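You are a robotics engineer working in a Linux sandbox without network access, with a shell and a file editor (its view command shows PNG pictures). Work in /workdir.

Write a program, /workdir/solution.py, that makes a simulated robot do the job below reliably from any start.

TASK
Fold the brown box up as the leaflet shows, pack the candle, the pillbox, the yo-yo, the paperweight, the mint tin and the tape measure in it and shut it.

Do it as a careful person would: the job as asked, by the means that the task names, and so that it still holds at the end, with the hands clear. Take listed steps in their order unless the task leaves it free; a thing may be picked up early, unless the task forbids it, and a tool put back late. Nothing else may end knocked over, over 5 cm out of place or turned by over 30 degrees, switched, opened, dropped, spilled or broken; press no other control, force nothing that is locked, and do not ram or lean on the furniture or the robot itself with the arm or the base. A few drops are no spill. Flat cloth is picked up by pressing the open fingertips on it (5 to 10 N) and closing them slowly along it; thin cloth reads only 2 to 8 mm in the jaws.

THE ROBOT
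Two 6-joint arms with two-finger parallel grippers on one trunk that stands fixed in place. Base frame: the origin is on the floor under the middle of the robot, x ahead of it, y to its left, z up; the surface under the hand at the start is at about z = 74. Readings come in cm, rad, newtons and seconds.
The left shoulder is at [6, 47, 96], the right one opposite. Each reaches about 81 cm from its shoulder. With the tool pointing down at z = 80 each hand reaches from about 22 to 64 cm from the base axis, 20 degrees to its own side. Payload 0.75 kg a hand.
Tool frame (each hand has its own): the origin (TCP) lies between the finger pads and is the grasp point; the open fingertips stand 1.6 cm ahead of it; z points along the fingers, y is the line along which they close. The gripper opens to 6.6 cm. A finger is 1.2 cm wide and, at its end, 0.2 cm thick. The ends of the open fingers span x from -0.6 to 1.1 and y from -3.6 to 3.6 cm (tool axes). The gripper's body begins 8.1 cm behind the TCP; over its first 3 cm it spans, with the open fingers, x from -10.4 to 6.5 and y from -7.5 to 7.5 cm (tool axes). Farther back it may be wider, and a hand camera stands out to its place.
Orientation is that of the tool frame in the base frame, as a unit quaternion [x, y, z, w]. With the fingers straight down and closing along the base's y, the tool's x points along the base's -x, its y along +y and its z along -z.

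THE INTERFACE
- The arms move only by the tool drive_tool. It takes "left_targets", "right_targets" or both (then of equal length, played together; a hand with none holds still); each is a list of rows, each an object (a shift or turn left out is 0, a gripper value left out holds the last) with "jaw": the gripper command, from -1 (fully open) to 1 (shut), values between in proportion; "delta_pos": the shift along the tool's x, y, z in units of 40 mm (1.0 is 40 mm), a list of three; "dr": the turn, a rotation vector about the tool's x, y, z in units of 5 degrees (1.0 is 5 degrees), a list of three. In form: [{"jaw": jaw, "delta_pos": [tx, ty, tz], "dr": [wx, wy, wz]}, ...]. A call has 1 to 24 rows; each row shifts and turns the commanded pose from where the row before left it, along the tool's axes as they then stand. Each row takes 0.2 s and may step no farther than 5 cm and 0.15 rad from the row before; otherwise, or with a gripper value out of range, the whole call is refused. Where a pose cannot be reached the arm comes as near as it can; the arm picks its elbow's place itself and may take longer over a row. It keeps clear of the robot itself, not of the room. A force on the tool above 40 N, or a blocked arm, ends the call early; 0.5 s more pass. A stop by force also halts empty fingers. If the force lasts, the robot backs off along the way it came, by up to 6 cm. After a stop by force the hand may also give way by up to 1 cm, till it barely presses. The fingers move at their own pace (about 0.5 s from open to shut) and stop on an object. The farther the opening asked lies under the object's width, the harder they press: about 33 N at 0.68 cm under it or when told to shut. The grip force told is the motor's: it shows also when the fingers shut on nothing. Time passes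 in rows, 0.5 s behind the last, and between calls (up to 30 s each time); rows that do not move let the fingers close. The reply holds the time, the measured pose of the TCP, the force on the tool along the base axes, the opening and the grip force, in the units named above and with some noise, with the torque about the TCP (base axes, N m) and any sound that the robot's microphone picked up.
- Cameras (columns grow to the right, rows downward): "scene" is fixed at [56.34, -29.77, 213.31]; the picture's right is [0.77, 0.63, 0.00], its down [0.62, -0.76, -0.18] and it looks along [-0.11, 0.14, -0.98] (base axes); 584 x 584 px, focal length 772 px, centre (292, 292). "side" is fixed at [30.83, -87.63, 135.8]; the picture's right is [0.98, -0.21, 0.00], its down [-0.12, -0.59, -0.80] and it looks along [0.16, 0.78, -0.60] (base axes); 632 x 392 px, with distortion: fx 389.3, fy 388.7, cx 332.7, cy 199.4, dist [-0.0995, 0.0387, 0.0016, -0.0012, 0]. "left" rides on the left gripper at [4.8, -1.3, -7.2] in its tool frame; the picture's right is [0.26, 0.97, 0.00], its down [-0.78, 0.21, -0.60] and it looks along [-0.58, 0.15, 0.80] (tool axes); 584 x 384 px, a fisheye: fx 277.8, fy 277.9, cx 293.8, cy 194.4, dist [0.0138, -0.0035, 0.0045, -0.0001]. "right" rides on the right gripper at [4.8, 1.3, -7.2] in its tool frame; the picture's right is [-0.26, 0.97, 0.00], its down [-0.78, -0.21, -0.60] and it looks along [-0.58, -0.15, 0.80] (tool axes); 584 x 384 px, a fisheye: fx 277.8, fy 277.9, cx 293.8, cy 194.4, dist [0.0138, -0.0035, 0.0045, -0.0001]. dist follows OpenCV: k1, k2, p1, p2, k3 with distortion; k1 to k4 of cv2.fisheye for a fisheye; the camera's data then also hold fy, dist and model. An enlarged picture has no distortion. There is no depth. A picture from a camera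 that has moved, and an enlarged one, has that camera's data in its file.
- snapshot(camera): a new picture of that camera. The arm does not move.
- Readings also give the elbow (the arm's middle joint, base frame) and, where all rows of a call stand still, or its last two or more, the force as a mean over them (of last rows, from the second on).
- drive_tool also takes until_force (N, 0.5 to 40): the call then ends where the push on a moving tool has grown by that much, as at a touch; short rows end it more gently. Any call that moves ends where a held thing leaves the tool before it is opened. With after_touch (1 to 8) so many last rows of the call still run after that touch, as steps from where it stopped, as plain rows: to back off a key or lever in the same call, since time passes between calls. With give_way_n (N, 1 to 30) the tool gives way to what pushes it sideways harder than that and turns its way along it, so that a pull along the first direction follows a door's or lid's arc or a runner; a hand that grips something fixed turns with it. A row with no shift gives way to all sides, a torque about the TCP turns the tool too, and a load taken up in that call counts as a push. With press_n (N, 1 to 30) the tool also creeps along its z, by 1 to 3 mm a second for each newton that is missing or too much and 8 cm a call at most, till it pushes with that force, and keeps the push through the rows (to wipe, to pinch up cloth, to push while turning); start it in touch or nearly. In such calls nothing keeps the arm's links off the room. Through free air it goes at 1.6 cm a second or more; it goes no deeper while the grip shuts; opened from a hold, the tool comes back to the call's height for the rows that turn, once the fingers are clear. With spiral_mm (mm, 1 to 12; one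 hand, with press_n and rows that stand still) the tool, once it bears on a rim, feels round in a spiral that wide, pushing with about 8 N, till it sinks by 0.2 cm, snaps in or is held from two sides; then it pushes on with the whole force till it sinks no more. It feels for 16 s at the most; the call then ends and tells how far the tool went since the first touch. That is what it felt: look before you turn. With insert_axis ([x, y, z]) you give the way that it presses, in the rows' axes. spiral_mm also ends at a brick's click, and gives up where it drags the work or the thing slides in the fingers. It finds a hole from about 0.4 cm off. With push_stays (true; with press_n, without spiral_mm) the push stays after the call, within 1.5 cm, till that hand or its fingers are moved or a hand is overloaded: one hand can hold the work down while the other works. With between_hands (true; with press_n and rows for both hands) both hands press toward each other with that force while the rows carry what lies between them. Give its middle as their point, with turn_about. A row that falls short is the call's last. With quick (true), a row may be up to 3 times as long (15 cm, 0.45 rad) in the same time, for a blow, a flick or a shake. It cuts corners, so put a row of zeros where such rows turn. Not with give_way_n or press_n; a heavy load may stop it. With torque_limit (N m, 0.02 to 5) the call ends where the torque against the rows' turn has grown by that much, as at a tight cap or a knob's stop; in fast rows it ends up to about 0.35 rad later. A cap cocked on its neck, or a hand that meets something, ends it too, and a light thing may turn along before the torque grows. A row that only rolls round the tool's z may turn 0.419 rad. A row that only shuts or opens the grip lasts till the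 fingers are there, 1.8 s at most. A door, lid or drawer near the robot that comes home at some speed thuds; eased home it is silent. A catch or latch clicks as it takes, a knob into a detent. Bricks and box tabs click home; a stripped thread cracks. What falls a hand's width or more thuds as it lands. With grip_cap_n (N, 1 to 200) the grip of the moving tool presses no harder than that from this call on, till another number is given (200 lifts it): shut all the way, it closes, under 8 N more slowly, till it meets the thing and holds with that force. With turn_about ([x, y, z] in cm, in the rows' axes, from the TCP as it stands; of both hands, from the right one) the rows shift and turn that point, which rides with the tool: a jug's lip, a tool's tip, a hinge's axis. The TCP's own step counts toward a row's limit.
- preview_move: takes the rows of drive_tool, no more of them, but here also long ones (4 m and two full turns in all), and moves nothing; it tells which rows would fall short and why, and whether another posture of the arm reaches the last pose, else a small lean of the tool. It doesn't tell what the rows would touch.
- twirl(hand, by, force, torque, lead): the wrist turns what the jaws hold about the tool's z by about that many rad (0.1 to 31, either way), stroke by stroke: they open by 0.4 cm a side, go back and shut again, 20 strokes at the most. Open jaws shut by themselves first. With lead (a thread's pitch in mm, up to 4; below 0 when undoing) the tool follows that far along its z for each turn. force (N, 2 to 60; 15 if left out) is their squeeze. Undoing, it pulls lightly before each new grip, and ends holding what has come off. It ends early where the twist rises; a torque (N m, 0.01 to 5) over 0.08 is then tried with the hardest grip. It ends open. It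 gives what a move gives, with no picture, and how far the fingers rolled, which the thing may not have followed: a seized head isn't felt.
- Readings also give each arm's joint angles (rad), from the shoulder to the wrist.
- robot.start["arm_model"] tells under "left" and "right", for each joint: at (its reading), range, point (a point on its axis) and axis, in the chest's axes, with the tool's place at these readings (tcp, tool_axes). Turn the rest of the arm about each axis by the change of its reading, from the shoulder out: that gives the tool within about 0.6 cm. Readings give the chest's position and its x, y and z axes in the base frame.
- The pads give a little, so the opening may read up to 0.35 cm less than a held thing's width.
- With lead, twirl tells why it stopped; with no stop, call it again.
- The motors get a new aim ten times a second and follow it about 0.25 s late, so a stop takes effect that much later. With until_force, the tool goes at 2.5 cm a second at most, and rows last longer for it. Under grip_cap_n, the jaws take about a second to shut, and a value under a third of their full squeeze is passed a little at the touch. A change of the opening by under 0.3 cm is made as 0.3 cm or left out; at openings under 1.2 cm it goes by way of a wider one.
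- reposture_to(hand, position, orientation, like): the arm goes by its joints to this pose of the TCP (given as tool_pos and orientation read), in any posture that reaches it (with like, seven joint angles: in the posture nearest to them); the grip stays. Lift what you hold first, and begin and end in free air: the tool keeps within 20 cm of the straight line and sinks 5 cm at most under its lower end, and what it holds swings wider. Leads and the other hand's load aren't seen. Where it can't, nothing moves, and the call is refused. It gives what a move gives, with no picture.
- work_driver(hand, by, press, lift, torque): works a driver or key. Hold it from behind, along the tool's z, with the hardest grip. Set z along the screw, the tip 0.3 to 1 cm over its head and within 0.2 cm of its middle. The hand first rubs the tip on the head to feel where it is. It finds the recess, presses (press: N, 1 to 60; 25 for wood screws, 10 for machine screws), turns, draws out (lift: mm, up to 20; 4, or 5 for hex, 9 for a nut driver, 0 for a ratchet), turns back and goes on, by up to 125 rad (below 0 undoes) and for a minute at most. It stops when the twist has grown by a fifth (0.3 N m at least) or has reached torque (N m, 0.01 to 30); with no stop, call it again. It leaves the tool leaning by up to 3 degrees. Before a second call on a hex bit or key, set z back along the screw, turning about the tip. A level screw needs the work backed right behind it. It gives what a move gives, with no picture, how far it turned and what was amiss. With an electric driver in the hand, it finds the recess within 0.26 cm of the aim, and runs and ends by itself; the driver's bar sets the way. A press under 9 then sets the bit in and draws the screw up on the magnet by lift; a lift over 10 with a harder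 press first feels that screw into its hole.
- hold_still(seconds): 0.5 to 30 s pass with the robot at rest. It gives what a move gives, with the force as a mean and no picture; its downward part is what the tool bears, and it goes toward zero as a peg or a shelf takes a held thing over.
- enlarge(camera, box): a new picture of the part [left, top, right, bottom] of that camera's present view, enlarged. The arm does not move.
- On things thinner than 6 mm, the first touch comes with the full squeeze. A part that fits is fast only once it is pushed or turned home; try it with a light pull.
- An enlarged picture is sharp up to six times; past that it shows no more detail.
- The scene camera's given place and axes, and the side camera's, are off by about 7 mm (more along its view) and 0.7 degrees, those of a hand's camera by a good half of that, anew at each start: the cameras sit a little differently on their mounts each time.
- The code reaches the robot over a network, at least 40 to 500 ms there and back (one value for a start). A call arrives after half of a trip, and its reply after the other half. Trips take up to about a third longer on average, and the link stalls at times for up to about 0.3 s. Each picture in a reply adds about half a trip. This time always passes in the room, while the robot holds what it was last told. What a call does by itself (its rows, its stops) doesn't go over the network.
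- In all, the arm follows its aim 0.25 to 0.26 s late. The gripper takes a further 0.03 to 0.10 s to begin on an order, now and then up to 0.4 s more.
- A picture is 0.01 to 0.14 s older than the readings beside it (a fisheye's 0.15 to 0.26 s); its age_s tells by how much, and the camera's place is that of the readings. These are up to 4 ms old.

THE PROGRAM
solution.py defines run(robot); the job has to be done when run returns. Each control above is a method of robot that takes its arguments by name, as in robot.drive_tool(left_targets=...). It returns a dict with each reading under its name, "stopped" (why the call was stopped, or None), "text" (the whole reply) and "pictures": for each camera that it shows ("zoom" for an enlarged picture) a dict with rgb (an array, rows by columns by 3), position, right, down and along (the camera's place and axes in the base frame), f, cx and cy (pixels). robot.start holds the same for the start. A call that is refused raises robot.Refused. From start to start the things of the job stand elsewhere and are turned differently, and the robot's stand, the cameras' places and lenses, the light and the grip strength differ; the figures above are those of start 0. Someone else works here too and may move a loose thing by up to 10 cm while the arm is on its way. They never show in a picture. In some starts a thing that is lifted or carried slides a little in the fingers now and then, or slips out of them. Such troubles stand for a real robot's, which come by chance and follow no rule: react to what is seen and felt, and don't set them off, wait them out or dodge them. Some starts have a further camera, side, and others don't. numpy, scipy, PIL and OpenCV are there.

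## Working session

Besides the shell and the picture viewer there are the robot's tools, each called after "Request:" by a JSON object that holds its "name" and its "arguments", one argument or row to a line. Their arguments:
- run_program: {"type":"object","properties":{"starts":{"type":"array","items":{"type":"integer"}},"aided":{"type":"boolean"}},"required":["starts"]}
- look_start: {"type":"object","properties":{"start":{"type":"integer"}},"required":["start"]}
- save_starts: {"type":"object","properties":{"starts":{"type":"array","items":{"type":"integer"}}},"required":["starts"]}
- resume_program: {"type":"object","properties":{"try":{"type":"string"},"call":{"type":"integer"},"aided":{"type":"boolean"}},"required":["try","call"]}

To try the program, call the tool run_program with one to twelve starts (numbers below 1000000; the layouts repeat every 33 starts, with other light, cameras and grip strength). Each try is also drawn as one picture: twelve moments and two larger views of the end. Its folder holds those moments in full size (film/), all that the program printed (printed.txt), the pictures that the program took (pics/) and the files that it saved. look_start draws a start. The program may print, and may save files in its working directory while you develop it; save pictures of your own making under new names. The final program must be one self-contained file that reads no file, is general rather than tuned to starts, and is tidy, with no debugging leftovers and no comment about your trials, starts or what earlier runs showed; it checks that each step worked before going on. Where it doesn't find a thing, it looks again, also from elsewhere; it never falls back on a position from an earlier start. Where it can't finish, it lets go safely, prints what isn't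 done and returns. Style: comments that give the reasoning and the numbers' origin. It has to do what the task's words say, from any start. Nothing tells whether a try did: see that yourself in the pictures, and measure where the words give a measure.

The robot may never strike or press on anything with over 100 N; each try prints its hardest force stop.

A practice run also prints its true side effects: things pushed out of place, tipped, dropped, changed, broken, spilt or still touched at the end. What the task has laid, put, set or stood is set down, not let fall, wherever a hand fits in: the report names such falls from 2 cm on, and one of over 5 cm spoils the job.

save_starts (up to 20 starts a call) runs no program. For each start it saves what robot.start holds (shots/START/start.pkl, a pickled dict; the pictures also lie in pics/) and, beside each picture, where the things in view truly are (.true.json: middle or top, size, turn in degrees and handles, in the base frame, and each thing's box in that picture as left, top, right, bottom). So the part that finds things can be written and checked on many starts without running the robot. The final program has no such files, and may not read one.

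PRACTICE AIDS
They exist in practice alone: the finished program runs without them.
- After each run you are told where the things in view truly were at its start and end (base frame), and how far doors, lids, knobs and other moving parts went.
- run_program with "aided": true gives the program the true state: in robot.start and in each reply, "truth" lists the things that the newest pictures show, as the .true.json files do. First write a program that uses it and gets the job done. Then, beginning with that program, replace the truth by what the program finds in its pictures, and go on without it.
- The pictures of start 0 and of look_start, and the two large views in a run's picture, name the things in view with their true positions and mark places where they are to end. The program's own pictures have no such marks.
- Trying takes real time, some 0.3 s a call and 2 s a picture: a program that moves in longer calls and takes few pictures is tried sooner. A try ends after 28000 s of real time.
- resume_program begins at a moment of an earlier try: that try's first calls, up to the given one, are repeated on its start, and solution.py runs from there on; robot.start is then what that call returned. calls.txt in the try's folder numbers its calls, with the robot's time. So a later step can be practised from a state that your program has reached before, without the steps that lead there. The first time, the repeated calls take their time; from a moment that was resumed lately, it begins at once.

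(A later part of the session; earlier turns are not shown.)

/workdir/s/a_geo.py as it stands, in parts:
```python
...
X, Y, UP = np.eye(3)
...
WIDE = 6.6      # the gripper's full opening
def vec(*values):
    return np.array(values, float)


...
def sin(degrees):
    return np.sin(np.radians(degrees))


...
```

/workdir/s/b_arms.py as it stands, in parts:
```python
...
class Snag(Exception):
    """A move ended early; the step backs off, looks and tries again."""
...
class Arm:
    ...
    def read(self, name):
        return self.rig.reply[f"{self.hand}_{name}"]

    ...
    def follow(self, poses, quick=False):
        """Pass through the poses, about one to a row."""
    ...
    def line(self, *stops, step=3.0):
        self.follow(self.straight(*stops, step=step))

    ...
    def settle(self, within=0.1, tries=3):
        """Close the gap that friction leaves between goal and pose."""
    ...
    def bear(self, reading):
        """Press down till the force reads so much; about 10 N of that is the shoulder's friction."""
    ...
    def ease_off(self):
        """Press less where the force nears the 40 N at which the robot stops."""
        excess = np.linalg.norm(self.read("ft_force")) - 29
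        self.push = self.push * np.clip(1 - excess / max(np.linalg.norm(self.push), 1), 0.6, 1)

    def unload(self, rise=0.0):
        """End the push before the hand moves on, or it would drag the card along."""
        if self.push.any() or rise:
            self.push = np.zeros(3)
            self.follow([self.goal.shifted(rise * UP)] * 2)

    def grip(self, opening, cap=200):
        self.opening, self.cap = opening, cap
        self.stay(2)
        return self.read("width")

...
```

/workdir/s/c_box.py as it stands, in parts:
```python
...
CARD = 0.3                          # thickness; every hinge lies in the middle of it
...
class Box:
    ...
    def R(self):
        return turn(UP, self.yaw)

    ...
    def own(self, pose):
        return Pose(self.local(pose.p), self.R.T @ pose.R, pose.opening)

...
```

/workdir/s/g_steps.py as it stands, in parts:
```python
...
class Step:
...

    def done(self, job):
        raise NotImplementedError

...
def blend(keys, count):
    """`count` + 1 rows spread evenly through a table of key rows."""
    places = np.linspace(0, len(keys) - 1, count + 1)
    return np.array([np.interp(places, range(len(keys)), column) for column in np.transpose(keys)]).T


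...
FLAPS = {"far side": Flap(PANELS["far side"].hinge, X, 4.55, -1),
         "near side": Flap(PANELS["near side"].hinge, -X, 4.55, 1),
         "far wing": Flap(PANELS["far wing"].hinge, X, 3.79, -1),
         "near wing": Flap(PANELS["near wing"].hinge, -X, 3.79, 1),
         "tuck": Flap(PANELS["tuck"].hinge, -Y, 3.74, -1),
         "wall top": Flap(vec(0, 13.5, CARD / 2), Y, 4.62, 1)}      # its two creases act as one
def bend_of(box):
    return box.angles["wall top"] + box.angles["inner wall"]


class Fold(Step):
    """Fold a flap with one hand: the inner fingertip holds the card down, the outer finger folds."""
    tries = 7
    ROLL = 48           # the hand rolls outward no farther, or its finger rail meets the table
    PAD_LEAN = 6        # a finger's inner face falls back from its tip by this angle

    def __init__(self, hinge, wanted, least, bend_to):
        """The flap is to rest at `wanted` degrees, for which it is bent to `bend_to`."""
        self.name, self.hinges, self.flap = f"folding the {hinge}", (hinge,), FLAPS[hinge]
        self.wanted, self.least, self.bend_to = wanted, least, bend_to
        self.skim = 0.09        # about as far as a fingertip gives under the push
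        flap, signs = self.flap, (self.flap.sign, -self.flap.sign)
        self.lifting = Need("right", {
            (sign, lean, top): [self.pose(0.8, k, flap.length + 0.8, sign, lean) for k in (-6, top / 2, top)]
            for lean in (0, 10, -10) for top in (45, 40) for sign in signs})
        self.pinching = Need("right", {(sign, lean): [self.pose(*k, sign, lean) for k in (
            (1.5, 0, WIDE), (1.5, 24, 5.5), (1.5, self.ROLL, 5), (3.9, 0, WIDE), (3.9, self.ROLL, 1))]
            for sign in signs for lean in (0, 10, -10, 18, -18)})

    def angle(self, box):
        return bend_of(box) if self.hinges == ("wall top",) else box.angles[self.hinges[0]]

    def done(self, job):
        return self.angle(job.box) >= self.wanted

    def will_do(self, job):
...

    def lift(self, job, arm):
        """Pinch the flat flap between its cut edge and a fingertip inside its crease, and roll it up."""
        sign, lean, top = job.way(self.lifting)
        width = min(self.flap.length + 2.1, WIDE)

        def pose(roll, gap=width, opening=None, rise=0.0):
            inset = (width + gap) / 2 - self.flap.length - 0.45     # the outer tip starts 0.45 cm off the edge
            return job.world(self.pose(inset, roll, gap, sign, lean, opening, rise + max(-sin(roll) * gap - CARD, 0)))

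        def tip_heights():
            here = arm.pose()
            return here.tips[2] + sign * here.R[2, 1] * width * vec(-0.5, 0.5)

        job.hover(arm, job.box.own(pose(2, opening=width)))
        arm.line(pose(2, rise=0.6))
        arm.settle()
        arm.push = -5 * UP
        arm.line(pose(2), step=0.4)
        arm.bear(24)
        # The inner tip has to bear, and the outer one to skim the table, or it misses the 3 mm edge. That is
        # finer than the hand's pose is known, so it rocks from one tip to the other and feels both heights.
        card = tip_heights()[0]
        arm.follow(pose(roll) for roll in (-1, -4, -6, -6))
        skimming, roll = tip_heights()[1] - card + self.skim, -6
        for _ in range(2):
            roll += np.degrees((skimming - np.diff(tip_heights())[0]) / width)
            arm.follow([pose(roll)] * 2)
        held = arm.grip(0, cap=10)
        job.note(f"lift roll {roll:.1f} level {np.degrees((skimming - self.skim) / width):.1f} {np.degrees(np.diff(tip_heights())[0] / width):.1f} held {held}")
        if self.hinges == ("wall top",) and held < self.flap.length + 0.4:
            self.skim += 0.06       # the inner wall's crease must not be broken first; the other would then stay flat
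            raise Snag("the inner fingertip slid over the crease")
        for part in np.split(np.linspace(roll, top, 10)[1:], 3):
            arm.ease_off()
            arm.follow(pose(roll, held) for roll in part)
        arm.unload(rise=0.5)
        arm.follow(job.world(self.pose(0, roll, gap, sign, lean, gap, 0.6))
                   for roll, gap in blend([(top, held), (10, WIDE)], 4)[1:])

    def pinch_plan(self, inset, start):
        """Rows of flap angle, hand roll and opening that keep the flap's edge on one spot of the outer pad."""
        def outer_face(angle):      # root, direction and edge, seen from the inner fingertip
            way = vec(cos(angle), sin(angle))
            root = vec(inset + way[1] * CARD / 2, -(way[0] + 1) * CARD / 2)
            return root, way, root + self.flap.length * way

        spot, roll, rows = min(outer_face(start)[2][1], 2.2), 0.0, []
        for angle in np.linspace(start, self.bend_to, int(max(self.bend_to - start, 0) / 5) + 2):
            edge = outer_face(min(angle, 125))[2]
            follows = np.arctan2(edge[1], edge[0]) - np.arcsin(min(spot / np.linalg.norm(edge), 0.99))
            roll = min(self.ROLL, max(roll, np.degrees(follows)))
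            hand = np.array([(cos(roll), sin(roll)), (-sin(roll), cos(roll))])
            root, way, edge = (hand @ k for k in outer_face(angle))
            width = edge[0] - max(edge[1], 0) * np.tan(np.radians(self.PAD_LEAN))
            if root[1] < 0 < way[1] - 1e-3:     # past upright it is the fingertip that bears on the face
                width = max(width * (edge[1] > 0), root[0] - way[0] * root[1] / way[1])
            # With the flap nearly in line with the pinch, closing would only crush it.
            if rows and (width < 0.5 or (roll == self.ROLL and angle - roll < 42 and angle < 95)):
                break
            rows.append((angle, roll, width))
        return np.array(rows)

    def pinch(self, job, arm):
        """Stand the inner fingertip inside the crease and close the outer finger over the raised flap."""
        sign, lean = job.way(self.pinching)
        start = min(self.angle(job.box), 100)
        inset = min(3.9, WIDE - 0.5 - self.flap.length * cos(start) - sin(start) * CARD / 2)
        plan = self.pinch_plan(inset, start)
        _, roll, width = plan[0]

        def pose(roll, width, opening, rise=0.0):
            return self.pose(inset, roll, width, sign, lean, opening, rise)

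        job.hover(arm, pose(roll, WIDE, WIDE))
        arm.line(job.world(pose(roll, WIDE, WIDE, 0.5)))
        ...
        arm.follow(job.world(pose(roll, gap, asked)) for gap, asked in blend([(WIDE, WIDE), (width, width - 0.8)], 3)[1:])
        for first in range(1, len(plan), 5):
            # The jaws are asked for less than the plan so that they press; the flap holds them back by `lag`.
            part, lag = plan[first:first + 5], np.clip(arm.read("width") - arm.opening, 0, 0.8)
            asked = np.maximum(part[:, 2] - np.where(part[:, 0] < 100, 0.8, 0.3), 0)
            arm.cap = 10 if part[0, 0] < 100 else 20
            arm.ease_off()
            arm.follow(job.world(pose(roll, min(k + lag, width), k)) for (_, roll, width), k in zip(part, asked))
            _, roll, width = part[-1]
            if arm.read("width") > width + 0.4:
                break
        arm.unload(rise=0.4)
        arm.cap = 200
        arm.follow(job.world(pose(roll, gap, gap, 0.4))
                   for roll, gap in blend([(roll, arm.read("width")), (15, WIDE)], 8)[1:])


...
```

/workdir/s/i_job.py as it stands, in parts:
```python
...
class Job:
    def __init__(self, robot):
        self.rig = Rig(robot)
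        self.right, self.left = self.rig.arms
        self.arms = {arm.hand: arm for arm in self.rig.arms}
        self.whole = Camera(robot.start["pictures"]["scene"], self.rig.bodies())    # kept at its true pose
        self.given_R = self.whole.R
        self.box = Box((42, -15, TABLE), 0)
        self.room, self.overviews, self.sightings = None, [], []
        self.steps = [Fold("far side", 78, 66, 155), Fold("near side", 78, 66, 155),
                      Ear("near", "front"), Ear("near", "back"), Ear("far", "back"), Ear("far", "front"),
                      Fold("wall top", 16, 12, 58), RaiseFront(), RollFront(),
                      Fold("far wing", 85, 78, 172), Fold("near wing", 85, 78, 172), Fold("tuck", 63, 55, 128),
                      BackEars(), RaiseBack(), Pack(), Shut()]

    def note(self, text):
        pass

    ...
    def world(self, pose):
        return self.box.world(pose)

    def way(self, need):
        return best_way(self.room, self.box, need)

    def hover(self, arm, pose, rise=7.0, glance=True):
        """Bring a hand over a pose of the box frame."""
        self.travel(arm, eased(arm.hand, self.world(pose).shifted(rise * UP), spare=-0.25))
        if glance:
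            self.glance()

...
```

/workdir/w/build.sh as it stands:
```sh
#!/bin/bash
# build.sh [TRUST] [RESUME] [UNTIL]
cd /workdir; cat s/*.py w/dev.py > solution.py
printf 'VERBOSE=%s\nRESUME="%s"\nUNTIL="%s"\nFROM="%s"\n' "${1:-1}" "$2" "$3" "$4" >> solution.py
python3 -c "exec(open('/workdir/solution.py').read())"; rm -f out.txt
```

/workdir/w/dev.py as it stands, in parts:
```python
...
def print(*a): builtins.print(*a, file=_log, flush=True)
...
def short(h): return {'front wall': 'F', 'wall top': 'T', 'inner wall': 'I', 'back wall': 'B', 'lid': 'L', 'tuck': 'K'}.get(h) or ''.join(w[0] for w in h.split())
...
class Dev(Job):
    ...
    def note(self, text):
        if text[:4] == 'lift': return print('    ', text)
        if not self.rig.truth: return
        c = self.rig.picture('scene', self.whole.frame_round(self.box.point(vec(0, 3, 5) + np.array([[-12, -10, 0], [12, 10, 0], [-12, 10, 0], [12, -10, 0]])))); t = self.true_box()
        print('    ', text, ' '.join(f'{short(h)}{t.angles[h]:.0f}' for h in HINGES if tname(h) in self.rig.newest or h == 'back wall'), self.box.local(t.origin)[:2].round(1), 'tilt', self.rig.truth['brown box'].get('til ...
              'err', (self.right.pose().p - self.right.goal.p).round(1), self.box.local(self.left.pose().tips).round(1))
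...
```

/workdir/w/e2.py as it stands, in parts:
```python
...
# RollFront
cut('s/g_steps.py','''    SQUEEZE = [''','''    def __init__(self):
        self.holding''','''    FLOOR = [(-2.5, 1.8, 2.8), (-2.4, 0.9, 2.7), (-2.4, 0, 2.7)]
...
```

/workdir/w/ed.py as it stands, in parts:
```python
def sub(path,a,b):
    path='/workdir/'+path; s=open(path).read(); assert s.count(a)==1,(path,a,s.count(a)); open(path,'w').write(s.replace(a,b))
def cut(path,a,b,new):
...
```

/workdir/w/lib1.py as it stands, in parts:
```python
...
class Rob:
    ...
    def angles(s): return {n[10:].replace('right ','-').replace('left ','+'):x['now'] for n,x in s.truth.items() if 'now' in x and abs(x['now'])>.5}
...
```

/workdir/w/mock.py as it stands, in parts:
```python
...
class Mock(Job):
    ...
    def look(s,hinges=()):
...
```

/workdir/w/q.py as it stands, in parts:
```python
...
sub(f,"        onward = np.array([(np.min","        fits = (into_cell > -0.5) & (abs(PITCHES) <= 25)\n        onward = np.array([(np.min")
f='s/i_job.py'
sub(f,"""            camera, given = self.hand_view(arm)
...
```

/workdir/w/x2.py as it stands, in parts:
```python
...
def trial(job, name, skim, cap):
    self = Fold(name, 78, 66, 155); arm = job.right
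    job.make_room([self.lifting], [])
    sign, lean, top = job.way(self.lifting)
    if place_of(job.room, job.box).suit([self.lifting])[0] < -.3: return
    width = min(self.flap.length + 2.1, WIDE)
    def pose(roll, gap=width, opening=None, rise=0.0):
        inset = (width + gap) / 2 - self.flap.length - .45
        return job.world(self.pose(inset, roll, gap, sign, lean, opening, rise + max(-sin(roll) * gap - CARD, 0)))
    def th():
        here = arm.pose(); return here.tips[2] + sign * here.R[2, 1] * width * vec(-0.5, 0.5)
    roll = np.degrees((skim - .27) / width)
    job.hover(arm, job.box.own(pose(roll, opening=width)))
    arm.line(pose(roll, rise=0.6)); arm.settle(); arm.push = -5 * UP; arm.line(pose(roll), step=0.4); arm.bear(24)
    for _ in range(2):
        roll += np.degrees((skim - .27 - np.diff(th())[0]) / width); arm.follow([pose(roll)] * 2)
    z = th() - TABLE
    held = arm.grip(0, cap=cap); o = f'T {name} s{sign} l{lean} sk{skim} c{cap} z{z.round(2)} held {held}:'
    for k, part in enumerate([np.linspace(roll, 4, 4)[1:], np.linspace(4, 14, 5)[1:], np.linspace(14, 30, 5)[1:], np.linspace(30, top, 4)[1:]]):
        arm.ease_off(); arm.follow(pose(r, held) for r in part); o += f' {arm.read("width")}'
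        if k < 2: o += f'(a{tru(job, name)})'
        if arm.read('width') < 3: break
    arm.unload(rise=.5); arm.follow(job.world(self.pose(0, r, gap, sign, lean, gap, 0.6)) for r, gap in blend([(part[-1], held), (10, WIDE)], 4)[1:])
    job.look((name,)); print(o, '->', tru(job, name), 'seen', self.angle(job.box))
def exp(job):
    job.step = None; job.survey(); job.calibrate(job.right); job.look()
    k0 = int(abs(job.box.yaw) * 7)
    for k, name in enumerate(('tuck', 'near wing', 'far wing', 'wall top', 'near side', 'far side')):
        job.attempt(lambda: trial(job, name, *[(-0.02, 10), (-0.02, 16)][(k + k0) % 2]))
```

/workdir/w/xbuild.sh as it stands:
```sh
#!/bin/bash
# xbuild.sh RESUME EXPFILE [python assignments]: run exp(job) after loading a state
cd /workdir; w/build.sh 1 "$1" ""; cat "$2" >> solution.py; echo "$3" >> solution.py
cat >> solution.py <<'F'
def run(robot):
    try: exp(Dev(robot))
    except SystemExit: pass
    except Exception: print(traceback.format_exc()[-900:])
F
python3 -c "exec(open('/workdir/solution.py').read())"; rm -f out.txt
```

```bash
cd /workdir && python3 - <<'F'
s=open('w/x2.py').read()
a=s.index("    held = arm.grip"); b=s.index("    job.look((name,)); print(o")
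s=s[:a]+'''    held = arm.grip(0, cap=10); out = job.box.R @ self.flap.out; drawn = (arm.pose().tips - arm.goal.tips) @ out
    o = f'T {name} l{lean} c{cap} d{drawn:.2f} held {held}:'
    inset = (width + held) / 2 - self.flap.length - .45 - drawn
    def rolled(r, rise=0): return job.world(self.pose(inset, r, held - 0.00048 * r * r, sign, lean, None, rise))
    for k, part in enumerate([np.linspace(roll, 4, 4)[1:], np.linspace(4, 14, 5)[1:], np.linspace(14, 30, 6)[1:], np.linspace(30, top, 5)[1:]]):
        arm.ease_off(); arm.follow(rolled(r) for r in part); F = vec(*arm.read('ft_force')); o += f' {arm.read("width")}({F @ out:.0f},{F[2]:.0f})'
        arm.cap = cap
        if arm.read('width') < 3: break
    arm.unload(rise=.5); arm.cap = 200; arm.follow(job.world(self.pose(0, r, gap, sign, lean, gap, 0.6)) for r, gap in blend([(part[-1], held), (10, WIDE)], 4)[1:])
'''+s[b:]
s=s.replace("[(-0.02, 10), (-0.02, 16)]","[(-0.02, 6), (-0.02, 9)]")
open('w/x2.py','w').write(s)
F
w/xbuild.sh "" w/x2.py
```

```text
(no output)
```

Request:
{"name": "run_program", "arguments": {
  "starts": [2,7,9,13,17],
  "aided": true
}}

```text
start 2: the program ran to its end; ended at 333 s after 212 calls; force stops 0; side effects: none; picture: runs/078_start2/film.png
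truly, at the start (base frame, cm): brown box middle [44.5, -8.4, 74.1], turned 170.0 degrees; candle middle [66.8, 22.5, 76.2], turned 96.0 degrees; brown box inside top [44.4, -8.6, 74.3], turned 170.0 degrees; pillbox middle [65.9, 31.4, 75.8], turned 96.0 degrees; yo-yo middle [57.9, 21.5, 76.2], turned 96.0 degrees; paperweight middle [56.9, 30.5, 75.9], turned 96.0 degrees; mint tin middle [48.9, 20.6, 75.7], turned 96.0 degrees; tape measure middle [48.2, 29.5, 75.7], turned 96.0 degrees; brown box right side middle [32.2, -6.3, 74.1], turned to 0.0 degrees (shut 90.0, open 0.0); brown box right front ear middle [34.1, 4.7, 74.1], turned to -0.0 degrees (shut 90.0, open 0.0); brown box right back ear middle [30.5, -17.1, 74.1], turned to 0.0 degrees (shut 90.0, open 0.0); brown box front wall middle [46.3, 2.4, 74.1], turned to -0.0 degrees (shut 90.0, open 0.0); brown box back wall middle [42.7, -19.2, 74.1], turned to -0.0 degrees (shut 90.0, open 0.0); brown box wall top middle [46.7, 4.9, 74.1], turned to -0.0 degrees (shut 90.0, open 0.0); brown box inner wall middle [47.1, 7.4, 74.1], turned to 0.0 degrees (shut 90.0, open 0.0); brown box right lid wing middle [29.6, -27.8, 74.1], turned to 0.0 degrees (shut 90.0, open 0.0)
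truly, at the end (base frame, cm): brown box middle [38.5, -20.2, 74.1], turned 172.0 degrees; candle middle [66.8, 22.5, 76.2], turned 96.0 degrees; brown box inside top [38.5, -20.4, 74.3], turned 172.0 degrees; pillbox middle [65.9, 31.4, 75.8], turned 96.0 degrees; yo-yo middle [57.9, 21.5, 76.2], turned 96.0 degrees; paperweight middle [56.9, 30.5, 75.9], turned 96.0 degrees; mint tin middle [48.9, 20.6, 75.7], turned 96.0 degrees; tape measure middle [48.2, 29.5, 75.7], turned 96.0 degrees; brown box lid flap middle [34.0, -51.1, 74.3], turned to 4.1 degrees (shut 90.0, open 0.0); brown box lid middle [35.4, -41.3, 74.1], turned to 0.0 degrees (shut 90.0, open 0.0); brown box left lid wing middle [46.7, -43.2, 74.3], turned to 4.4 degrees (shut 90.0, open 0.0); brown box right lid wing middle [24.1, -39.9, 74.3], turned to 4.1 degrees (shut 90.0, open 0.0); yellow t-shirt middle [62.1, -63.1, 77.8], its own corners (two of the hem, then the upper outer ends) [[52.5, -66.3, 74.7], [61.7, -66.6, 74.5], [69.0, -70.3, 74.8], [58.7, -53.6, 74.5]], the middle of its top edge [71.6, -59.1, 75.5], 23% lying open; t-shirt basket middle [62.3, -62.0, 77.5], turned -90.0 degrees; brown box back wall middle [36.9, -31.0, 74.1], turned to -0.0 degrees (shut 90.0, open 0.0); brown box left back ear middle [49.0, -32.7, 75.1], turned to 0.0 degrees (shut 90.0, open 0.0)
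truly, parts that move: brown box right side turns from 90 (shut) to 0 (open) degrees: 0 at the start, 0 to 21.6 on the way, 6.9 at the end; brown box right front ear turns from 90 (shut) to 0 (open) degrees: -0 at the start, -0 to -0 on the way, 0 at the end; brown box right back ear turns from 90 (shut) to 0 (open) degrees: 0 at the start, 0 to 0 on the way, 0 at the end; brown box front wall turns from 90 (shut) to 0 (open) degrees: -0 at the start, -0.1 to 0.2 on the way, 0 at the end; brown box back wall turns from 90 (shut) to 0 (open) degrees: -0 at the start, -0 to -0 on the way, -0 at the end; brown box wall top turns from 90 (shut) to 0 (open) degrees: -0 at the start, -0 to 44.4 on the way, 17.6 at the end; brown box inner wall turns from 90 (shut) to 0 (open) degrees: 0 at the start, -0.7 to 14.6 on the way, -0.7 at the end; brown box right lid wing turns from 90 (shut) to 0 (open) degrees: 0 at the start, 0 to 10.4 on the way, 4.1 at the end

start 7: the program ran to its end; ended at 315 s after 224 calls; force stops 0; side effects: none; picture: runs/078_start7/film.png
truly, at the start (base frame, cm): brown box middle [39.7, -10.1, 74.1], turned 170.0 degrees; candle middle [35.0, 25.9, 76.2], turned -92.0 degrees; brown box inside top [39.6, -10.2, 74.3], turned 170.0 degrees; pillbox middle [34.6, 16.9, 75.8], turned -92.0 degrees; yo-yo middle [44.0, 25.5, 76.2], turned -92.0 degrees; paperweight middle [43.6, 16.5, 75.9], turned -92.0 degrees; mint tin middle [53.0, 25.1, 75.7], turned -92.0 degrees; tape measure middle [52.3, 16.1, 75.7], turned -92.0 degrees; blue kit board middle [43.8, 21.0, 74.4], turned -92.0 degrees; brown box right side middle [27.4, -8.0, 74.1], turned to 0.0 degrees (shut 90.0, open 0.0); brown box right front ear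 middle [29.3, 3.1, 74.1], turned to -0.0 degrees (shut 90.0, open 0.0); towel basket middle [63.5, 49.0, 77.5], turned -90.0 degrees; dishtowel middle [66.2, 47.7, 76.5], its own corners [[66.6, 60.6, 74.5], [59.3, 46.8, 74.7], [72.2, 36.1, 74.5], [72.6, 49.0, 76.1]], 22% lying open; brown box front wall middle [41.5, 0.7, 74.1], turned to -0.0 degrees (shut 90.0, open 0.0); brown box wall top middle [41.9, 3.3, 74.1], turned to -0.0 degrees (shut 90.0, open 0.0); brown box right back ear middle [25.6, -18.7, 74.1], turned to 0.0 degrees (shut 90.0, open 0.0)
truly, at the end (base frame, cm): brown box middle [42.0, -21.0, 74.2], turned 168.0 degrees; candle middle [35.0, 25.9, 76.2], turned -92.0 degrees; brown box inside top [42.0, -21.1, 74.3], turned 168.0 degrees; pillbox middle [34.6, 16.9, 75.8], turned -92.0 degrees; yo-yo middle [44.0, 25.5, 76.2], turned -92.0 degrees; paperweight middle [43.6, 16.5, 75.9], turned -92.0 degrees; mint tin middle [53.0, 25.1, 75.7], turned -92.0 degrees; tape measure middle [52.3, 16.1, 75.7], turned -92.0 degrees; brown box lid flap middle [35.4, -51.6, 74.2], turned to 0.7 degrees (shut 90.0, open 0.0); brown box lid middle [37.5, -41.8, 74.1], turned to 0.0 degrees (shut 90.0, open 0.0); brown box left lid wing middle [48.7, -44.5, 74.2], turned to 0.3 degrees (shut 90.0, open 0.0); brown box right lid wing middle [26.3, -39.7, 74.2], turned to 0.1 degrees (shut 90.0, open 0.0); brown box back wall middle [39.7, -31.7, 74.1], turned to -0.0 degrees (shut 90.0, open 0.0); yellow t-shirt middle [62.1, -68.1, 77.8], its own corners (two of the hem, then the upper outer ends) [[52.5, -71.3, 74.7], [61.7, -71.6, 74.5], [69.0, -75.3, 74.8], [58.7, -58.6, 74.5]], the middle of its top edge [71.6, -64.1, 75.5], 23% lying open; blue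 kit board middle [43.8, 21.0, 74.4], turned -92.0 degrees; t-shirt basket middle [62.3, -67.0, 77.5], turned -90.0 degrees
truly, parts that move: brown box right side turns from 90 (shut) to 0 (open) degrees: 0 at the start, 0 to 60.5 on the way, 26.7 at the end; brown box right front ear turns from 90 (shut) to 0 (open) degrees: -0 at the start, -0 to -0 on the way, 0 at the end; brown box front wall turns from 90 (shut) to 0 (open) degrees: -0 at the start, -0.1 to 0.2 on the way, 0 at the end; brown box wall top turns from 90 (shut) to 0 (open) degrees: -0 at the start, -0 to 44.2 on the way, 16.5 at the end; brown box right back ear turns from 90 (shut) to 0 (open) degrees: 0 at the start, 0 to 0.1 on the way, 0.1 at the end; brown box left lid wing turns from 90 (shut) to 0 (open) degrees: 0 at the start, 0 to 9.2 on the way, 0.3 at the end; brown box lid flap turns from 90 (shut) to 0 (open) degrees: 0 at the start, 0 to 10.4 on the way, 0.7 at the end; brown box lid turns from 90 (shut) to 0 (open) degrees: 0 at the start, 0 to 0 on the way, 0 at the end

start 9: the program ran to its end; ended at 219 s after 159 calls; force stops 0; side effects: none; picture: runs/078_start9/film.png
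truly, at the start (base frame, cm): brown box middle [41.6, -8.2, 74.1], turned 150.0 degrees; candle middle [41.6, 26.7, 76.2], turned -88.0 degrees; brown box inside top [41.5, -8.3, 74.3], turned 150.0 degrees; pillbox middle [42.0, 17.7, 75.8], turned -88.0 degrees; yo-yo middle [50.6, 27.0, 76.2], turned -88.0 degrees; paperweight middle [51.0, 18.0, 75.9], turned -88.0 degrees; mint tin middle [59.6, 27.3, 75.7], turned -88.0 degrees; tape measure middle [59.7, 18.3, 75.7], turned -88.0 degrees; brown box right side middle [30.9, -1.9, 74.1], turned to 0.0 degrees (shut 90.0, open 0.0); brown box right back ear middle [25.4, -11.3, 74.1], turned to 0.0 degrees (shut 90.0, open 0.0); brown box right front ear middle [36.6, 7.7, 74.1], turned to -0.0 degrees (shut 90.0, open 0.0); brown box back wall middle [36.0, -17.6, 74.1], turned to -0.0 degrees (shut 90.0, open 0.0); brown box front wall middle [47.1, 1.2, 74.1], turned to -0.0 degrees (shut 90.0, open 0.0); brown box wall top middle [48.4, 3.4, 74.1], turned to -0.0 degrees (shut 90.0, open 0.0); brown box right lid wing middle [20.8, -21.0, 74.1], turned to 0.0 degrees (shut 90.0, open 0.0); brown box inner wall middle [49.7, 5.6, 74.1], turned to 0.0 degrees (shut 90.0, open 0.0)
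truly, at the end (base frame, cm): brown box middle [43.0, -27.0, 74.2], turned 157.0 degrees; candle middle [41.7, 26.7, 76.2], turned -88.0 degrees; brown box inside top [42.9, -27.2, 74.3], turned 157.0 degrees; pillbox middle [42.0, 17.8, 75.8], turned -88.0 degrees; yo-yo middle [50.7, 27.1, 76.2], turned -88.0 degrees; paperweight middle [51.0, 18.1, 75.9], turned -88.0 degrees; mint tin middle [59.7, 27.4, 75.7], turned -88.0 degrees; tape measure middle [59.7, 18.4, 75.7], turned -88.0 degrees; brown box lid flap middle [30.7, -55.6, 75.0], turned to 29.2 degrees (shut 90.0, open 0.0); brown box left lid wing middle [45.0, -51.4, 74.2], turned to 0.7 degrees (shut 90.0, open 0.0); brown box lid middle [34.6, -46.6, 74.1], turned to 0.0 degrees (shut 90.0, open 0.0); blue kit board middle [50.8, 22.6, 74.4], turned -88.0 degrees; brown box right lid wing middle [23.9, -42.4, 74.2], turned to 0.0 degrees (shut 90.0, open 0.0); yellow t-shirt middle [62.1, -63.1, 77.8], its own corners (two of the hem, then the upper outer ends) [[52.5, -66.3, 74.7], [61.7, -66.6, 74.5], [69.0, -70.3, 74.8], [58.7, -53.6, 74.5]], the middle of its top edge [71.6, -59.1, 75.5], 23% lying open; t-shirt basket middle [62.3, -62.0, 77.5], turned -90.0 degrees; brown box left back ear middle [50.1, -41.9, 74.2], turned to 0.4 degrees (shut 90.0, open 0.0)
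truly, parts that move: brown box right side turns from 90 (shut) to 0 (open) degrees: 0 at the start, 0 to 0.8 on the way, 0.8 at the end; brown box right back ear turns from 90 (shut) to 0 (open) degrees: 0 at the start, 0 to 0 on the way, 0 at the end; brown box right front ear turns from 90 (shut) to 0 (open) degrees: -0 at the start, -0 to 0.1 on the way, 0.1 at the end; brown box back wall turns from 90 (shut) to 0 (open) degrees: -0 at the start, -1.2 to 0.3 on the way, 0 at the end; brown box front wall turns from 90 (shut) to 0 (open) degrees: -0 at the start, -0.1 to 0.3 on the way, -0 at the end; brown box wall top turns from 90 (shut) to 0 (open) degrees: -0 at the start, -0 to 42.4 on the way, 16.2 at the end; brown box right lid wing turns from 90 (shut) to 0 (open) degrees: 0 at the start, 0 to 0 on the way, 0 at the end; brown box inner wall turns from 90 (shut) to 0 (open) degrees: 0 at the start, -0.8 to 14.4 on the way, -0.8 at the end

start 13: the program ran to its end; ended at 361 s after 226 calls; force stops 0; side effects: none; picture: runs/078_start13/film.png
truly, at the start (base frame, cm): brown box middle [31.6, -13.0, 74.1], turned 179.0 degrees; candle middle [31.6, 25.2, 76.2], turned -98.0 degrees; brown box inside top [31.6, -13.1, 74.3], turned 179.0 degrees; pillbox middle [30.4, 16.2, 75.8], turned -98.0 degrees; yo-yo middle [40.5, 24.0, 76.2], turned -98.0 degrees; paperweight middle [39.3, 15.0, 75.9], turned -98.0 degrees; mint tin middle [49.4, 22.8, 75.7], turned -98.0 degrees; tape measure middle [48.0, 13.9, 75.7], turned -98.0 degrees; brown box front wall middle [31.9, -2.0, 74.1], turned to -0.0 degrees (shut 90.0, open 0.0); brown box wall top middle [31.9, 0.5, 74.1], turned to -0.0 degrees (shut 90.0, open 0.0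); brown box inner wall middle [32.0, 3.1, 74.1], turned to 0.0 degrees (shut 90.0, open 0.0); brown box left front ear middle [44.3, -2.1, 74.1], turned to -0.0 degrees (shut 90.0, open 0.0); brown box left side middle [44.0, -13.3, 74.1], turned to 0.0 degrees (shut 90.0, open 0.0); brown box right front ear middle [19.5, -1.5, 74.1], turned to -0.0 degrees (shut 90.0, open 0.0); brown box right side middle [19.2, -12.7, 74.1], turned to -0.0 degrees (shut 90.0, open 0.0); brown box back wall middle [31.4, -23.9, 74.1], turned to -0.0 degrees (shut 90.0, open 0.0)
truly, at the end (base frame, cm): brown box middle [38.3, -18.5, 74.2], turned -179.0 degrees; candle middle [31.6, 25.2, 76.2], turned -98.0 degrees; brown box inside top [38.3, -18.7, 74.3], turned -179.0 degrees; pillbox middle [30.4, 16.2, 75.8], turned -98.0 degrees; yo-yo middle [40.5, 24.0, 76.2], turned -98.0 degrees; paperweight middle [39.3, 15.0, 75.9], turned -98.0 degrees; mint tin middle [49.4, 22.8, 75.7], turned -98.0 degrees; tape measure middle [48.0, 13.9, 75.7], turned -98.0 degrees; brown box lid flap middle [39.0, -49.8, 74.2], turned to 1.2 degrees (shut 90.0, open 0.0); brown box lid middle [38.8, -39.8, 74.1], turned to 0.0 degrees (shut 90.0, open 0.0); brown box right lid wing middle [27.6, -40.4, 75.1], turned to 33.3 degrees (shut 90.0, open 0.0); brown box left lid wing middle [50.2, -39.8, 74.2], turned to 0.1 degrees (shut 90.0, open 0.0); brown box back wall middle [38.5, -29.4, 74.1], turned to -0.0 degrees (shut 90.0, open 0.0); brown box left back ear middle [50.7, -29.1, 75.1], turned to 0.2 degrees (shut 90.0, open 0.0); brown box right back ear middle [26.1, -29.6, 74.4], turned to 0.1 degrees (shut 90.0, open 0.0); yellow t-shirt middle [57.1, -68.1, 77.8], its own corners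 (two of the hem, then the upper outer ends) [[47.5, -71.3, 74.7], [56.7, -71.6, 74.5], [64.0, -75.3, 74.8], [53.7, -58.6, 74.5]], the middle of its top edge [66.6, -64.1, 75.5], 23% lying open
truly, parts that move: brown box front wall turns from 90 (shut) to 0 (open) degrees: -0 at the start, -0.1 to 0.2 on the way, 0 at the end; brown box wall top turns from 90 (shut) to 0 (open) degrees: -0 at the start, -0 to 42.5 on the way, 17.4 at the end; brown box inner wall turns from 90 (shut) to 0 (open) degrees: 0 at the start, -0.8 to 14.4 on the way, -0.8 at the end; brown box left front ear turns from 90 (shut) to 0 (open) degrees: -0 at the start, -0 to 0.5 on the way, 0.5 at the end; brown box left side turns from 90 (shut) to 0 (open) degrees: 0 at the start, 0 to 57.4 on the way, 25.7 at the end; brown box right front ear turns from 90 (shut) to 0 (open) degrees: -0 at the start, -0 to 0.1 on the way, 0.1 at the end; brown box right side turns from 90 (shut) to 0 (open) degrees: -0 at the start, -0 to 21.6 on the way, 6.3 at the end; brown box back wall turns from 90 (shut) to 0 (open) degrees: -0 at the start, -0.1 to -0 on the way, -0 at the end

start 17: the program ran to its end; ended at 331 s after 205 calls; force stops 0; side effects: none; picture: runs/078_start17/film.png
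truly, at the start (base frame, cm): brown box middle [44.5, -6.4, 74.1], turned 171.0 degrees; candle middle [41.1, 40.5, 76.2], turned 176.0 degrees; brown box inside top [44.4, -6.5, 74.3], turned 171.0 degrees; pillbox middle [32.1, 41.1, 75.8], turned 176.0 degrees; yo-yo middle [40.5, 31.5, 76.2], turned 176.0 degrees; paperweight middle [31.6, 32.1, 75.9], turned 176.0 degrees; mint tin middle [40.0, 22.5, 75.7], turned 176.0 degrees; tape measure middle [31.0, 23.3, 75.7], turned 176.0 degrees; brown box right front ear middle [33.9, 6.6, 74.1], turned to -0.0 degrees (shut 90.0, open 0.0); brown box right side middle [32.2, -4.5, 74.1], turned to 0.0 degrees (shut 90.0, open 0.0); brown box front wall middle [46.1, 4.4, 74.1], turned to -0.0 degrees (shut 90.0, open 0.0); brown box wall top middle [46.5, 7.0, 74.1], turned to -0.0 degrees (shut 90.0, open 0.0); brown box inner wall middle [46.9, 9.5, 74.1], turned to 0.0 degrees (shut 90.0, open 0.0); blue kit board middle [36.1, 31.8, 74.4], turned 176.0 degrees; brown box right back ear middle [30.6, -15.2, 74.1], turned to 0.0 degrees (shut 90.0, open 0.0); brown box back wall middle [42.8, -17.2, 74.1], turned to -0.0 degrees (shut 90.0, open 0.0)
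truly, at the end (base frame, cm): brown box middle [39.4, -18.5, 74.2], turned 171.0 degrees; candle middle [41.1, 40.5, 76.2], turned 176.0 degrees; brown box inside top [39.3, -18.7, 74.3], turned 171.0 degrees; pillbox middle [32.1, 41.1, 75.8], turned 176.0 degrees; yo-yo middle [40.5, 31.5, 76.2], turned 176.0 degrees; paperweight middle [31.6, 32.1, 75.9], turned 176.0 degrees; mint tin middle [40.0, 22.5, 75.7], turned 176.0 degrees; tape measure middle [31.0, 23.3, 75.7], turned 176.0 degrees; brown box lid flap middle [34.6, -49.4, 74.2], turned to 2.8 degrees (shut 90.0, open 0.0); brown box lid middle [36.1, -39.6, 74.1], turned to 0.0 degrees (shut 90.0, open 0.0); brown box left lid wing middle [47.4, -41.6, 74.2], turned to 0.1 degrees (shut 90.0, open 0.0); brown box right lid wing middle [24.8, -38.1, 74.2], turned to 0.1 degrees (shut 90.0, open 0.0); brown box back wall middle [37.7, -29.3, 74.1], turned to -0.0 degrees (shut 90.0, open 0.0); brown box left back ear middle [50.0, -31.1, 74.2], turned to 0.1 degrees (shut 90.0, open 0.0); blue kit board middle [36.1, 31.8, 74.4], turned 176.0 degrees; brown box right back ear middle [25.5, -27.4, 74.2], turned to 0.0 degrees (shut 90.0, open 0.0)
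truly, parts that move: brown box right front ear turns from 90 (shut) to 0 (open) degrees: -0 at the start, -0 to -0 on the way, 0 at the end; brown box right side turns from 90 (shut) to 0 (open) degrees: 0 at the start, 0 to 8.4 on the way, 0.2 at the end; brown box front wall turns from 90 (shut) to 0 (open) degrees: -0 at the start, -0 to 0.1 on the way, 0 at the end; brown box wall top turns from 90 (shut) to 0 (open) degrees: -0 at the start, -0 to 11.5 on the way, 0.9 at the end; brown box inner wall turns from 90 (shut) to 0 (open) degrees: 0 at the start, -0.9 to 10.4 on the way, -0.9 at the end; brown box right back ear turns from 90 (shut) to 0 (open) degrees: 0 at the start, 0 to 0 on the way, 0 at the end; brown box back wall turns from 90 (shut) to 0 (open) degrees: -0 at the start, -0 to -0 on the way, -0 at the end; brown box lid turns from 90 (shut) to 0 (open) degrees: 0 at the start, 0 to 0 on the way, 0 at the end
```

```bash
cd /workdir && grep "^T " runs/078*/out.txt | sed 's/runs.078_start\([0-9]*\).out.txt:T \(.*\)/\2 #\1/' | sort
```

```text
far side l0 c6 d-0.20 held 5.83: 5.8(9,20) 3.89(-3,23) 0.0(-0,10) -> -99 seen 3 #17
far side l0 c6 d-0.23 held 5.72: 5.68(11,21) 4.12(0,27) 1.22(-3,19) -> -99 seen 0 #7
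far side l0 c9 d-0.22 held 6.1: 6.07(9,19) 5.96(9,19) 5.59(7,20) 0.0(1,5) -> -99 seen 21 #2
far side l0 c9 d0.04 held 5.7: 5.66(13,24) 5.59(7,22) 5.33(8,24) 4.92(6,22) -> -99 seen 24 #13
far wing l-10 c6 d0.55 held 4.81: 4.77(9,21) 3.0(-2,24) 0.0(3,8) -> 0.1 seen 0 #13
far wing l-10 c9 d0.09 held 5.16: 5.08(4,24) 2.64(-6,25) -> 0.3 seen 0 #7
far wing l0 c6 d0.10 held 5.14: 5.11(13,23) 5.03(12,23) 1.29(-5,18) -> 4.4 seen 0 #2
far wing l0 c9 d0.09 held 5.28: 5.23(6,23) 2.67(-7,19) -> 0.7 seen 0 #9
far wing l0 c9 d0.17 held 4.84: 4.8(10,22) 2.91(1,24) -> 0.1 seen 0 #17
near side l0 c9 d0.25 held 5.92: 5.89(5,19) 4.26(-0,13) 1.56(4,5) -> -99 seen 0 #17
near side l0 c9 d0.33 held 5.86: 5.82(5,21) 5.72(7,24) 5.48(10,27) 5.08(11,29) -> -99 seen 25.5 #7
near side l10 c6 d-0.11 held 5.85: 5.77(4,21) 5.7(5,20) 3.85(2,13) 0.93(6,6) -> -99 seen 0 #2
near side l10 c6 d-0.16 held 6.03: 5.99(6,19) 5.88(9,23) 3.74(4,15) 0.89(8,8) -> -99 seen 0 #13
near wing l0 c6 d0.29 held 5.26: 5.24(6,22) 3.61(1,15) 0.0(6,4) -> 0.1 seen 4.5 #17
near wing l0 c6 d0.40 held 5.42: 5.36(5,21) 3.44(-1,13) 1.04(6,5) -> 0.1 seen 4.5 #7
near wing l0 c9 d-0.06 held 5.4: 5.37(8,25) 3.55(1,15) 0.0(2,3) -> 4.1 seen 6 #2
near wing l10 c9 d-0.07 held 5.51: 5.48(10,25) 5.33(9,29) 4.96(17,35) 4.48(14,28) -> 33.4 seen 34 #13
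tuck l-10 c9 d0.44 held 5.13: 5.07(4,21) 4.98(7,19) 4.68(12,30) 4.3(12,32) -> 29.2 seen 22.5 #9
tuck l0 c6 d-0.11 held 5.25: 5.22(2,18) 3.48(-0,7) 0.52(3,4) -> 1.2 seen 3 #13
tuck l0 c6 d-0.13 held 5.22: 5.18(3,19) 3.85(-2,15) 0.15(4,3) -> 4.1 seen 3 #2
tuck l0 c9 d0.07 held 5.25: 5.21(3,21) 3.54(-1,17) 0.53(4,8) -> 2.7 seen 0 #17
tuck l0 c9 d0.17 held 5.22: 5.18(3,22) 3.22(0,11) 0.92(5,4) -> 0.6 seen 11 #7
wall top l0 c6 d-0.18 held 6.34: 6.31(13,18) 6.22(14,17) 2.56(-0,16) -> -99 seen 0.0 #17
wall top l0 c6 d-0.23 held 6.2: 6.16(12,22) 6.08(12,20) 5.84(8,22) 5.46(5,21) -> -99 seen 6.0 #7
wall top l0 c9 d-0.25 held 6.14: 6.1(12,20) 5.99(14,19) 5.77(11,17) 5.4(8,18) -> -99 seen 12.0 #2
wall top l0 c9 d0.16 held 5.88: 5.85(13,24) 5.77(13,21) 5.51(9,20) 5.22(8,20) -> -99 seen 15.0 #13
```

```bash
cd /workdir && cp -r s w/s_bak13a && cat w/ed.py && python3 - <<'F'
exec(open('w/ed.py').read())
P='s/g_steps.py'
cut(P,'class Fold(Step):','        flap, signs = self.flap','''def resting(bent):
    """The angle to which a crease springs back after it was bent so far."""
    return max(0.55 * bent - 4.6, 0)


class Fold(Step):
    """Fold a flap with one hand: the inner fingertip holds the card down, the outer finger folds."""
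    tries = 10
    ROLL = 48           # the hand rolls outward no farther, or its finger rail meets the table
    PAD_LEAN = 6        # a finger's inner face falls back from its tip by this angle

    def __init__(self, hinge, wanted, least, bend_to):
        """The flap is to rest at `wanted` degrees, for which it is bent to `bend_to`."""
        self.name, self.hinges, self.flap = f"folding the {hinge}", (hinge,), FLAPS[hinge]
        self.wanted, self.least, self.bend_to = wanted, least, bend_to
        self.felt = 0.0         # where the flap rests, going by how far the jaws carried it
        self.deeper = 0.02      # by how much the outer fingertip is pressed in farther than the inner one
''')
cut(P,'    def angle(self, box):','    def done(self, job):\n        return self.angle','''    def angle(self, box):
        """Pictures tell small angles only to about 10 degrees; there the feel decides, unless they belie it."""
        seen = bend_of(box) if self.hinges == ("wall top",) else box.angles[self.hinges[0]]
        return seen if seen >= 30 else self.felt if self.felt < 40 else 0.0

''')
cut(P,'    def lift(self, job, arm):','    def pinch_plan(self','''    def lift(self, job, arm):
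        """Pinch the flat flap between its cut edge and a fingertip inside its crease, and roll it up."""
        sign, lean, top = job.way(self.lifting)
        width, self.felt = min(self.flap.length + 2.1, WIDE), 0.0
        # Both tips have to bear: the inner one to hold by friction, the outer one to get all of the 3 mm edge.
        step_down = CARD - 0.03 + self.deeper
        roll = -np.degrees(step_down / width)

        def pose(roll, gap=width, opening=None, rise=0.0):
            inset = (width + gap) / 2 - self.flap.length - 0.45     # the outer tip starts 0.45 cm off the edge
            return job.world(self.pose(inset, roll, gap, sign, lean, opening, rise + max(-sin(roll) * gap - CARD, 0)))

        job.hover(arm, job.box.own(pose(roll, opening=width)))
        arm.line(pose(roll, rise=0.6))
        arm.settle()
        arm.push = -5 * UP
        arm.line(pose(roll), step=0.4)
        arm.bear(27)
        for _ in range(2):
            roll -= np.degrees(step_down / width + sign * arm.pose().R[2, 1])
            arm.follow([pose(roll)] * 2)
        # A weaker grip lets the edge slip from the outer tip, a harder one drags the inner tip over the card.
        held = arm.grip(0, cap=11)
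        job.note(f"lift roll {roll:.1f} held {held}")
        if self.hinges == ("wall top",) and held < self.flap.length + 0.4:
            self.deeper -= 0.03     # the inner wall's crease must not break first; the other would then stay flat
            raise Snag("the inner fingertip slid over the crease")
        # The crease resists most just before it breaks, and more so if hurried, so the first rows are short.
        for goal, rows in ((4, 3), (14, 4), (22, 2), (30, 2), (top, 3)):
            arm.ease_off()
            arm.follow(pose(k, held) for k in np.linspace(roll, goal, rows + 1)[1:])
            roll = goal
            job.note(f"lift  {roll} {arm.read('width')} {arm.read('ft_force')}")
            if arm.read("width") < min(held, self.flap.length + 0.5) - 0.5 - roll / 60:
                break
            self.felt = resting(1.3 * (roll + 3))       # the flap is a shorter lever than the pinch, and turns more
        if self.felt < 5 and self.hinges != ("wall top",):
            self.deeper = min(self.deeper + 0.02, 0.06)
        arm.unload(rise=0.5)
        arm.cap = 200
        arm.follow(job.world(self.pose(0, k, gap, sign, lean, gap, 0.6))
                   for k, gap in blend([(roll, arm.read("width")), (min(roll, 10), WIDE)], 4)[1:])

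''')
sub(P,'''        start = min(self.angle(job.box), 100)
''','''        start, self.felt = min(self.angle(job.box), 100), 0.0
''')
sub(P,'''            _, roll, width = part[-1]
            if arm.read("width") > width + 0.4:
                break
''','''            angle, roll, width = part[-1]
            if arm.read("width") > width + 0.4:
                break
            if arm.read("finger_force") > 3:
                self.felt = resting(angle)
''')
sub('s/i_job.py','Fold("wall top", 16, 12, 58)','Fold("wall top", 24, 18, 58)')
F
cat w/lifts.py; cat w/out.sh
```

```text
def sub(path,a,b):
    path='/workdir/'+path; s=open(path).read(); assert s.count(a)==1,(path,a,s.count(a)); open(path,'w').write(s.replace(a,b))
def cut(path,a,b,new):
    path='/workdir/'+path; s=open(path).read(); assert s.count(a)==1,(a,s.count(a)); i=s.index(a); j=s.index(b,i) if b else len(s); open(path,'w').write(s[:i]+new+s[j:])
import sys,re,glob
for d in sys.argv[1:]:
    L=[l for l in open(f'runs/{d}/trace.txt')]
    out=open(f'runs/{d}/out.txt').read().split('\n')
    looks=[(int(l.split()[1]),re.sub(r'.*\] (err \[.*?\] )?','',l) if 'err' in l else l) for l in out if l.startswith('  look')]
    steps=[(int(l.split()[1]),' '.join(l.split()[2:])) for l in out if l.startswith('STEP')]
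    for i,l in enumerate(L):
        m=re.search(r'p(\d+) w0\.0/([\d.]+) f',l)
        if not m or int(m[1])<10 or ' r ' not in l: continue
        if not re.search(r'w6\.\d/|w5\.[89]/',L[i-1]): continue
        n=int(l.split()[0]); st=[s for k,s in steps if k<=n]
        if not st or not st[-1].startswith('folding'): continue
        ws=[]
        for k in L[i:i+4]:
            mm=re.search(r'e \[(.*?)\] F \[(.*?)\] p(\d+) w[\d.]+/([\d.]+)',k)
            if mm:
                e=[float(x) for x in mm[1].split()]; F=[float(x) for x in mm[2].split()]
                ws.append(f'{mm[4]}(Fz{F[2]:.0f} e{e[0]:.1f},{e[1]:.1f},{e[2]:.1f})' if k is l else mm[4])
            else: ws.append('STOP')
        nxt=[t for k,t in looks if k>n]
        print(d[:3],d[9:],n,st[-1][12:].ljust(9),' '.join(ws),'->',nxt[0][-40:] if nxt else '')
#!/bin/bash
# out.sh DIR: condensed log
cd /workdir; for d in "$@"; do d=$(ls -d runs/$d runs/${d}_* 2>/dev/null | head -1); echo "== $d $(tail -1 $d/calls.txt | cut -c1-30)"; cat $d/out.txt | sed 's/err \[[^]]*\] //; s/^  look \([0-9]*\) t[0-9]* \[[^]]*\] -*[0-9]*/ @\1/; s/^STEP \([0-9]*\) \(.*\)/\n\1 \2:/; s/heard: //; s/  */ /g' | grep -v -e "held thing left the tool; the comma" -e "passed its limit $" -e "^ things" -e "^ seen" -e "^ @[0-9]* *$" | cut -c1-${W:-170} | tr '\n' ';' | sed 's/;;/\n/g'; echo; done
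```

```bash
cd /workdir && python3 - <<'F'
exec(open('w/ed.py').read())
sub('s/g_steps.py','''job.note(f"lift  {roll} {arm.read('width')} {arm.read('ft_force')}")''','''job.note(f"lift{arm.read('width'):.1f}/{arm.read('ft_force')[2]:.0f}")''')
sub('s/g_steps.py','''job.note(f"lift roll {roll:.1f} held {held}")''','''job.note(f"lift H{held}")''')
sub('w/dev.py',"if text[:4] == 'lift': return print('    ', text)","if text[:4] == 'lift': return print(text[4:])")
F
w/build.sh 1 "" "" "" && python3 w/mock.py 0 2>&1 | tail -3
```

```text
0 t1271 n536 cpu12 Foldtfs>(41,-15,-8) Earfei>(38,-18,-8) RollFriis>(39,-12,4) Shutstl>(38,-9,4) maxpitch 25 | BAD  | GAP RollFriis:-1.9
```

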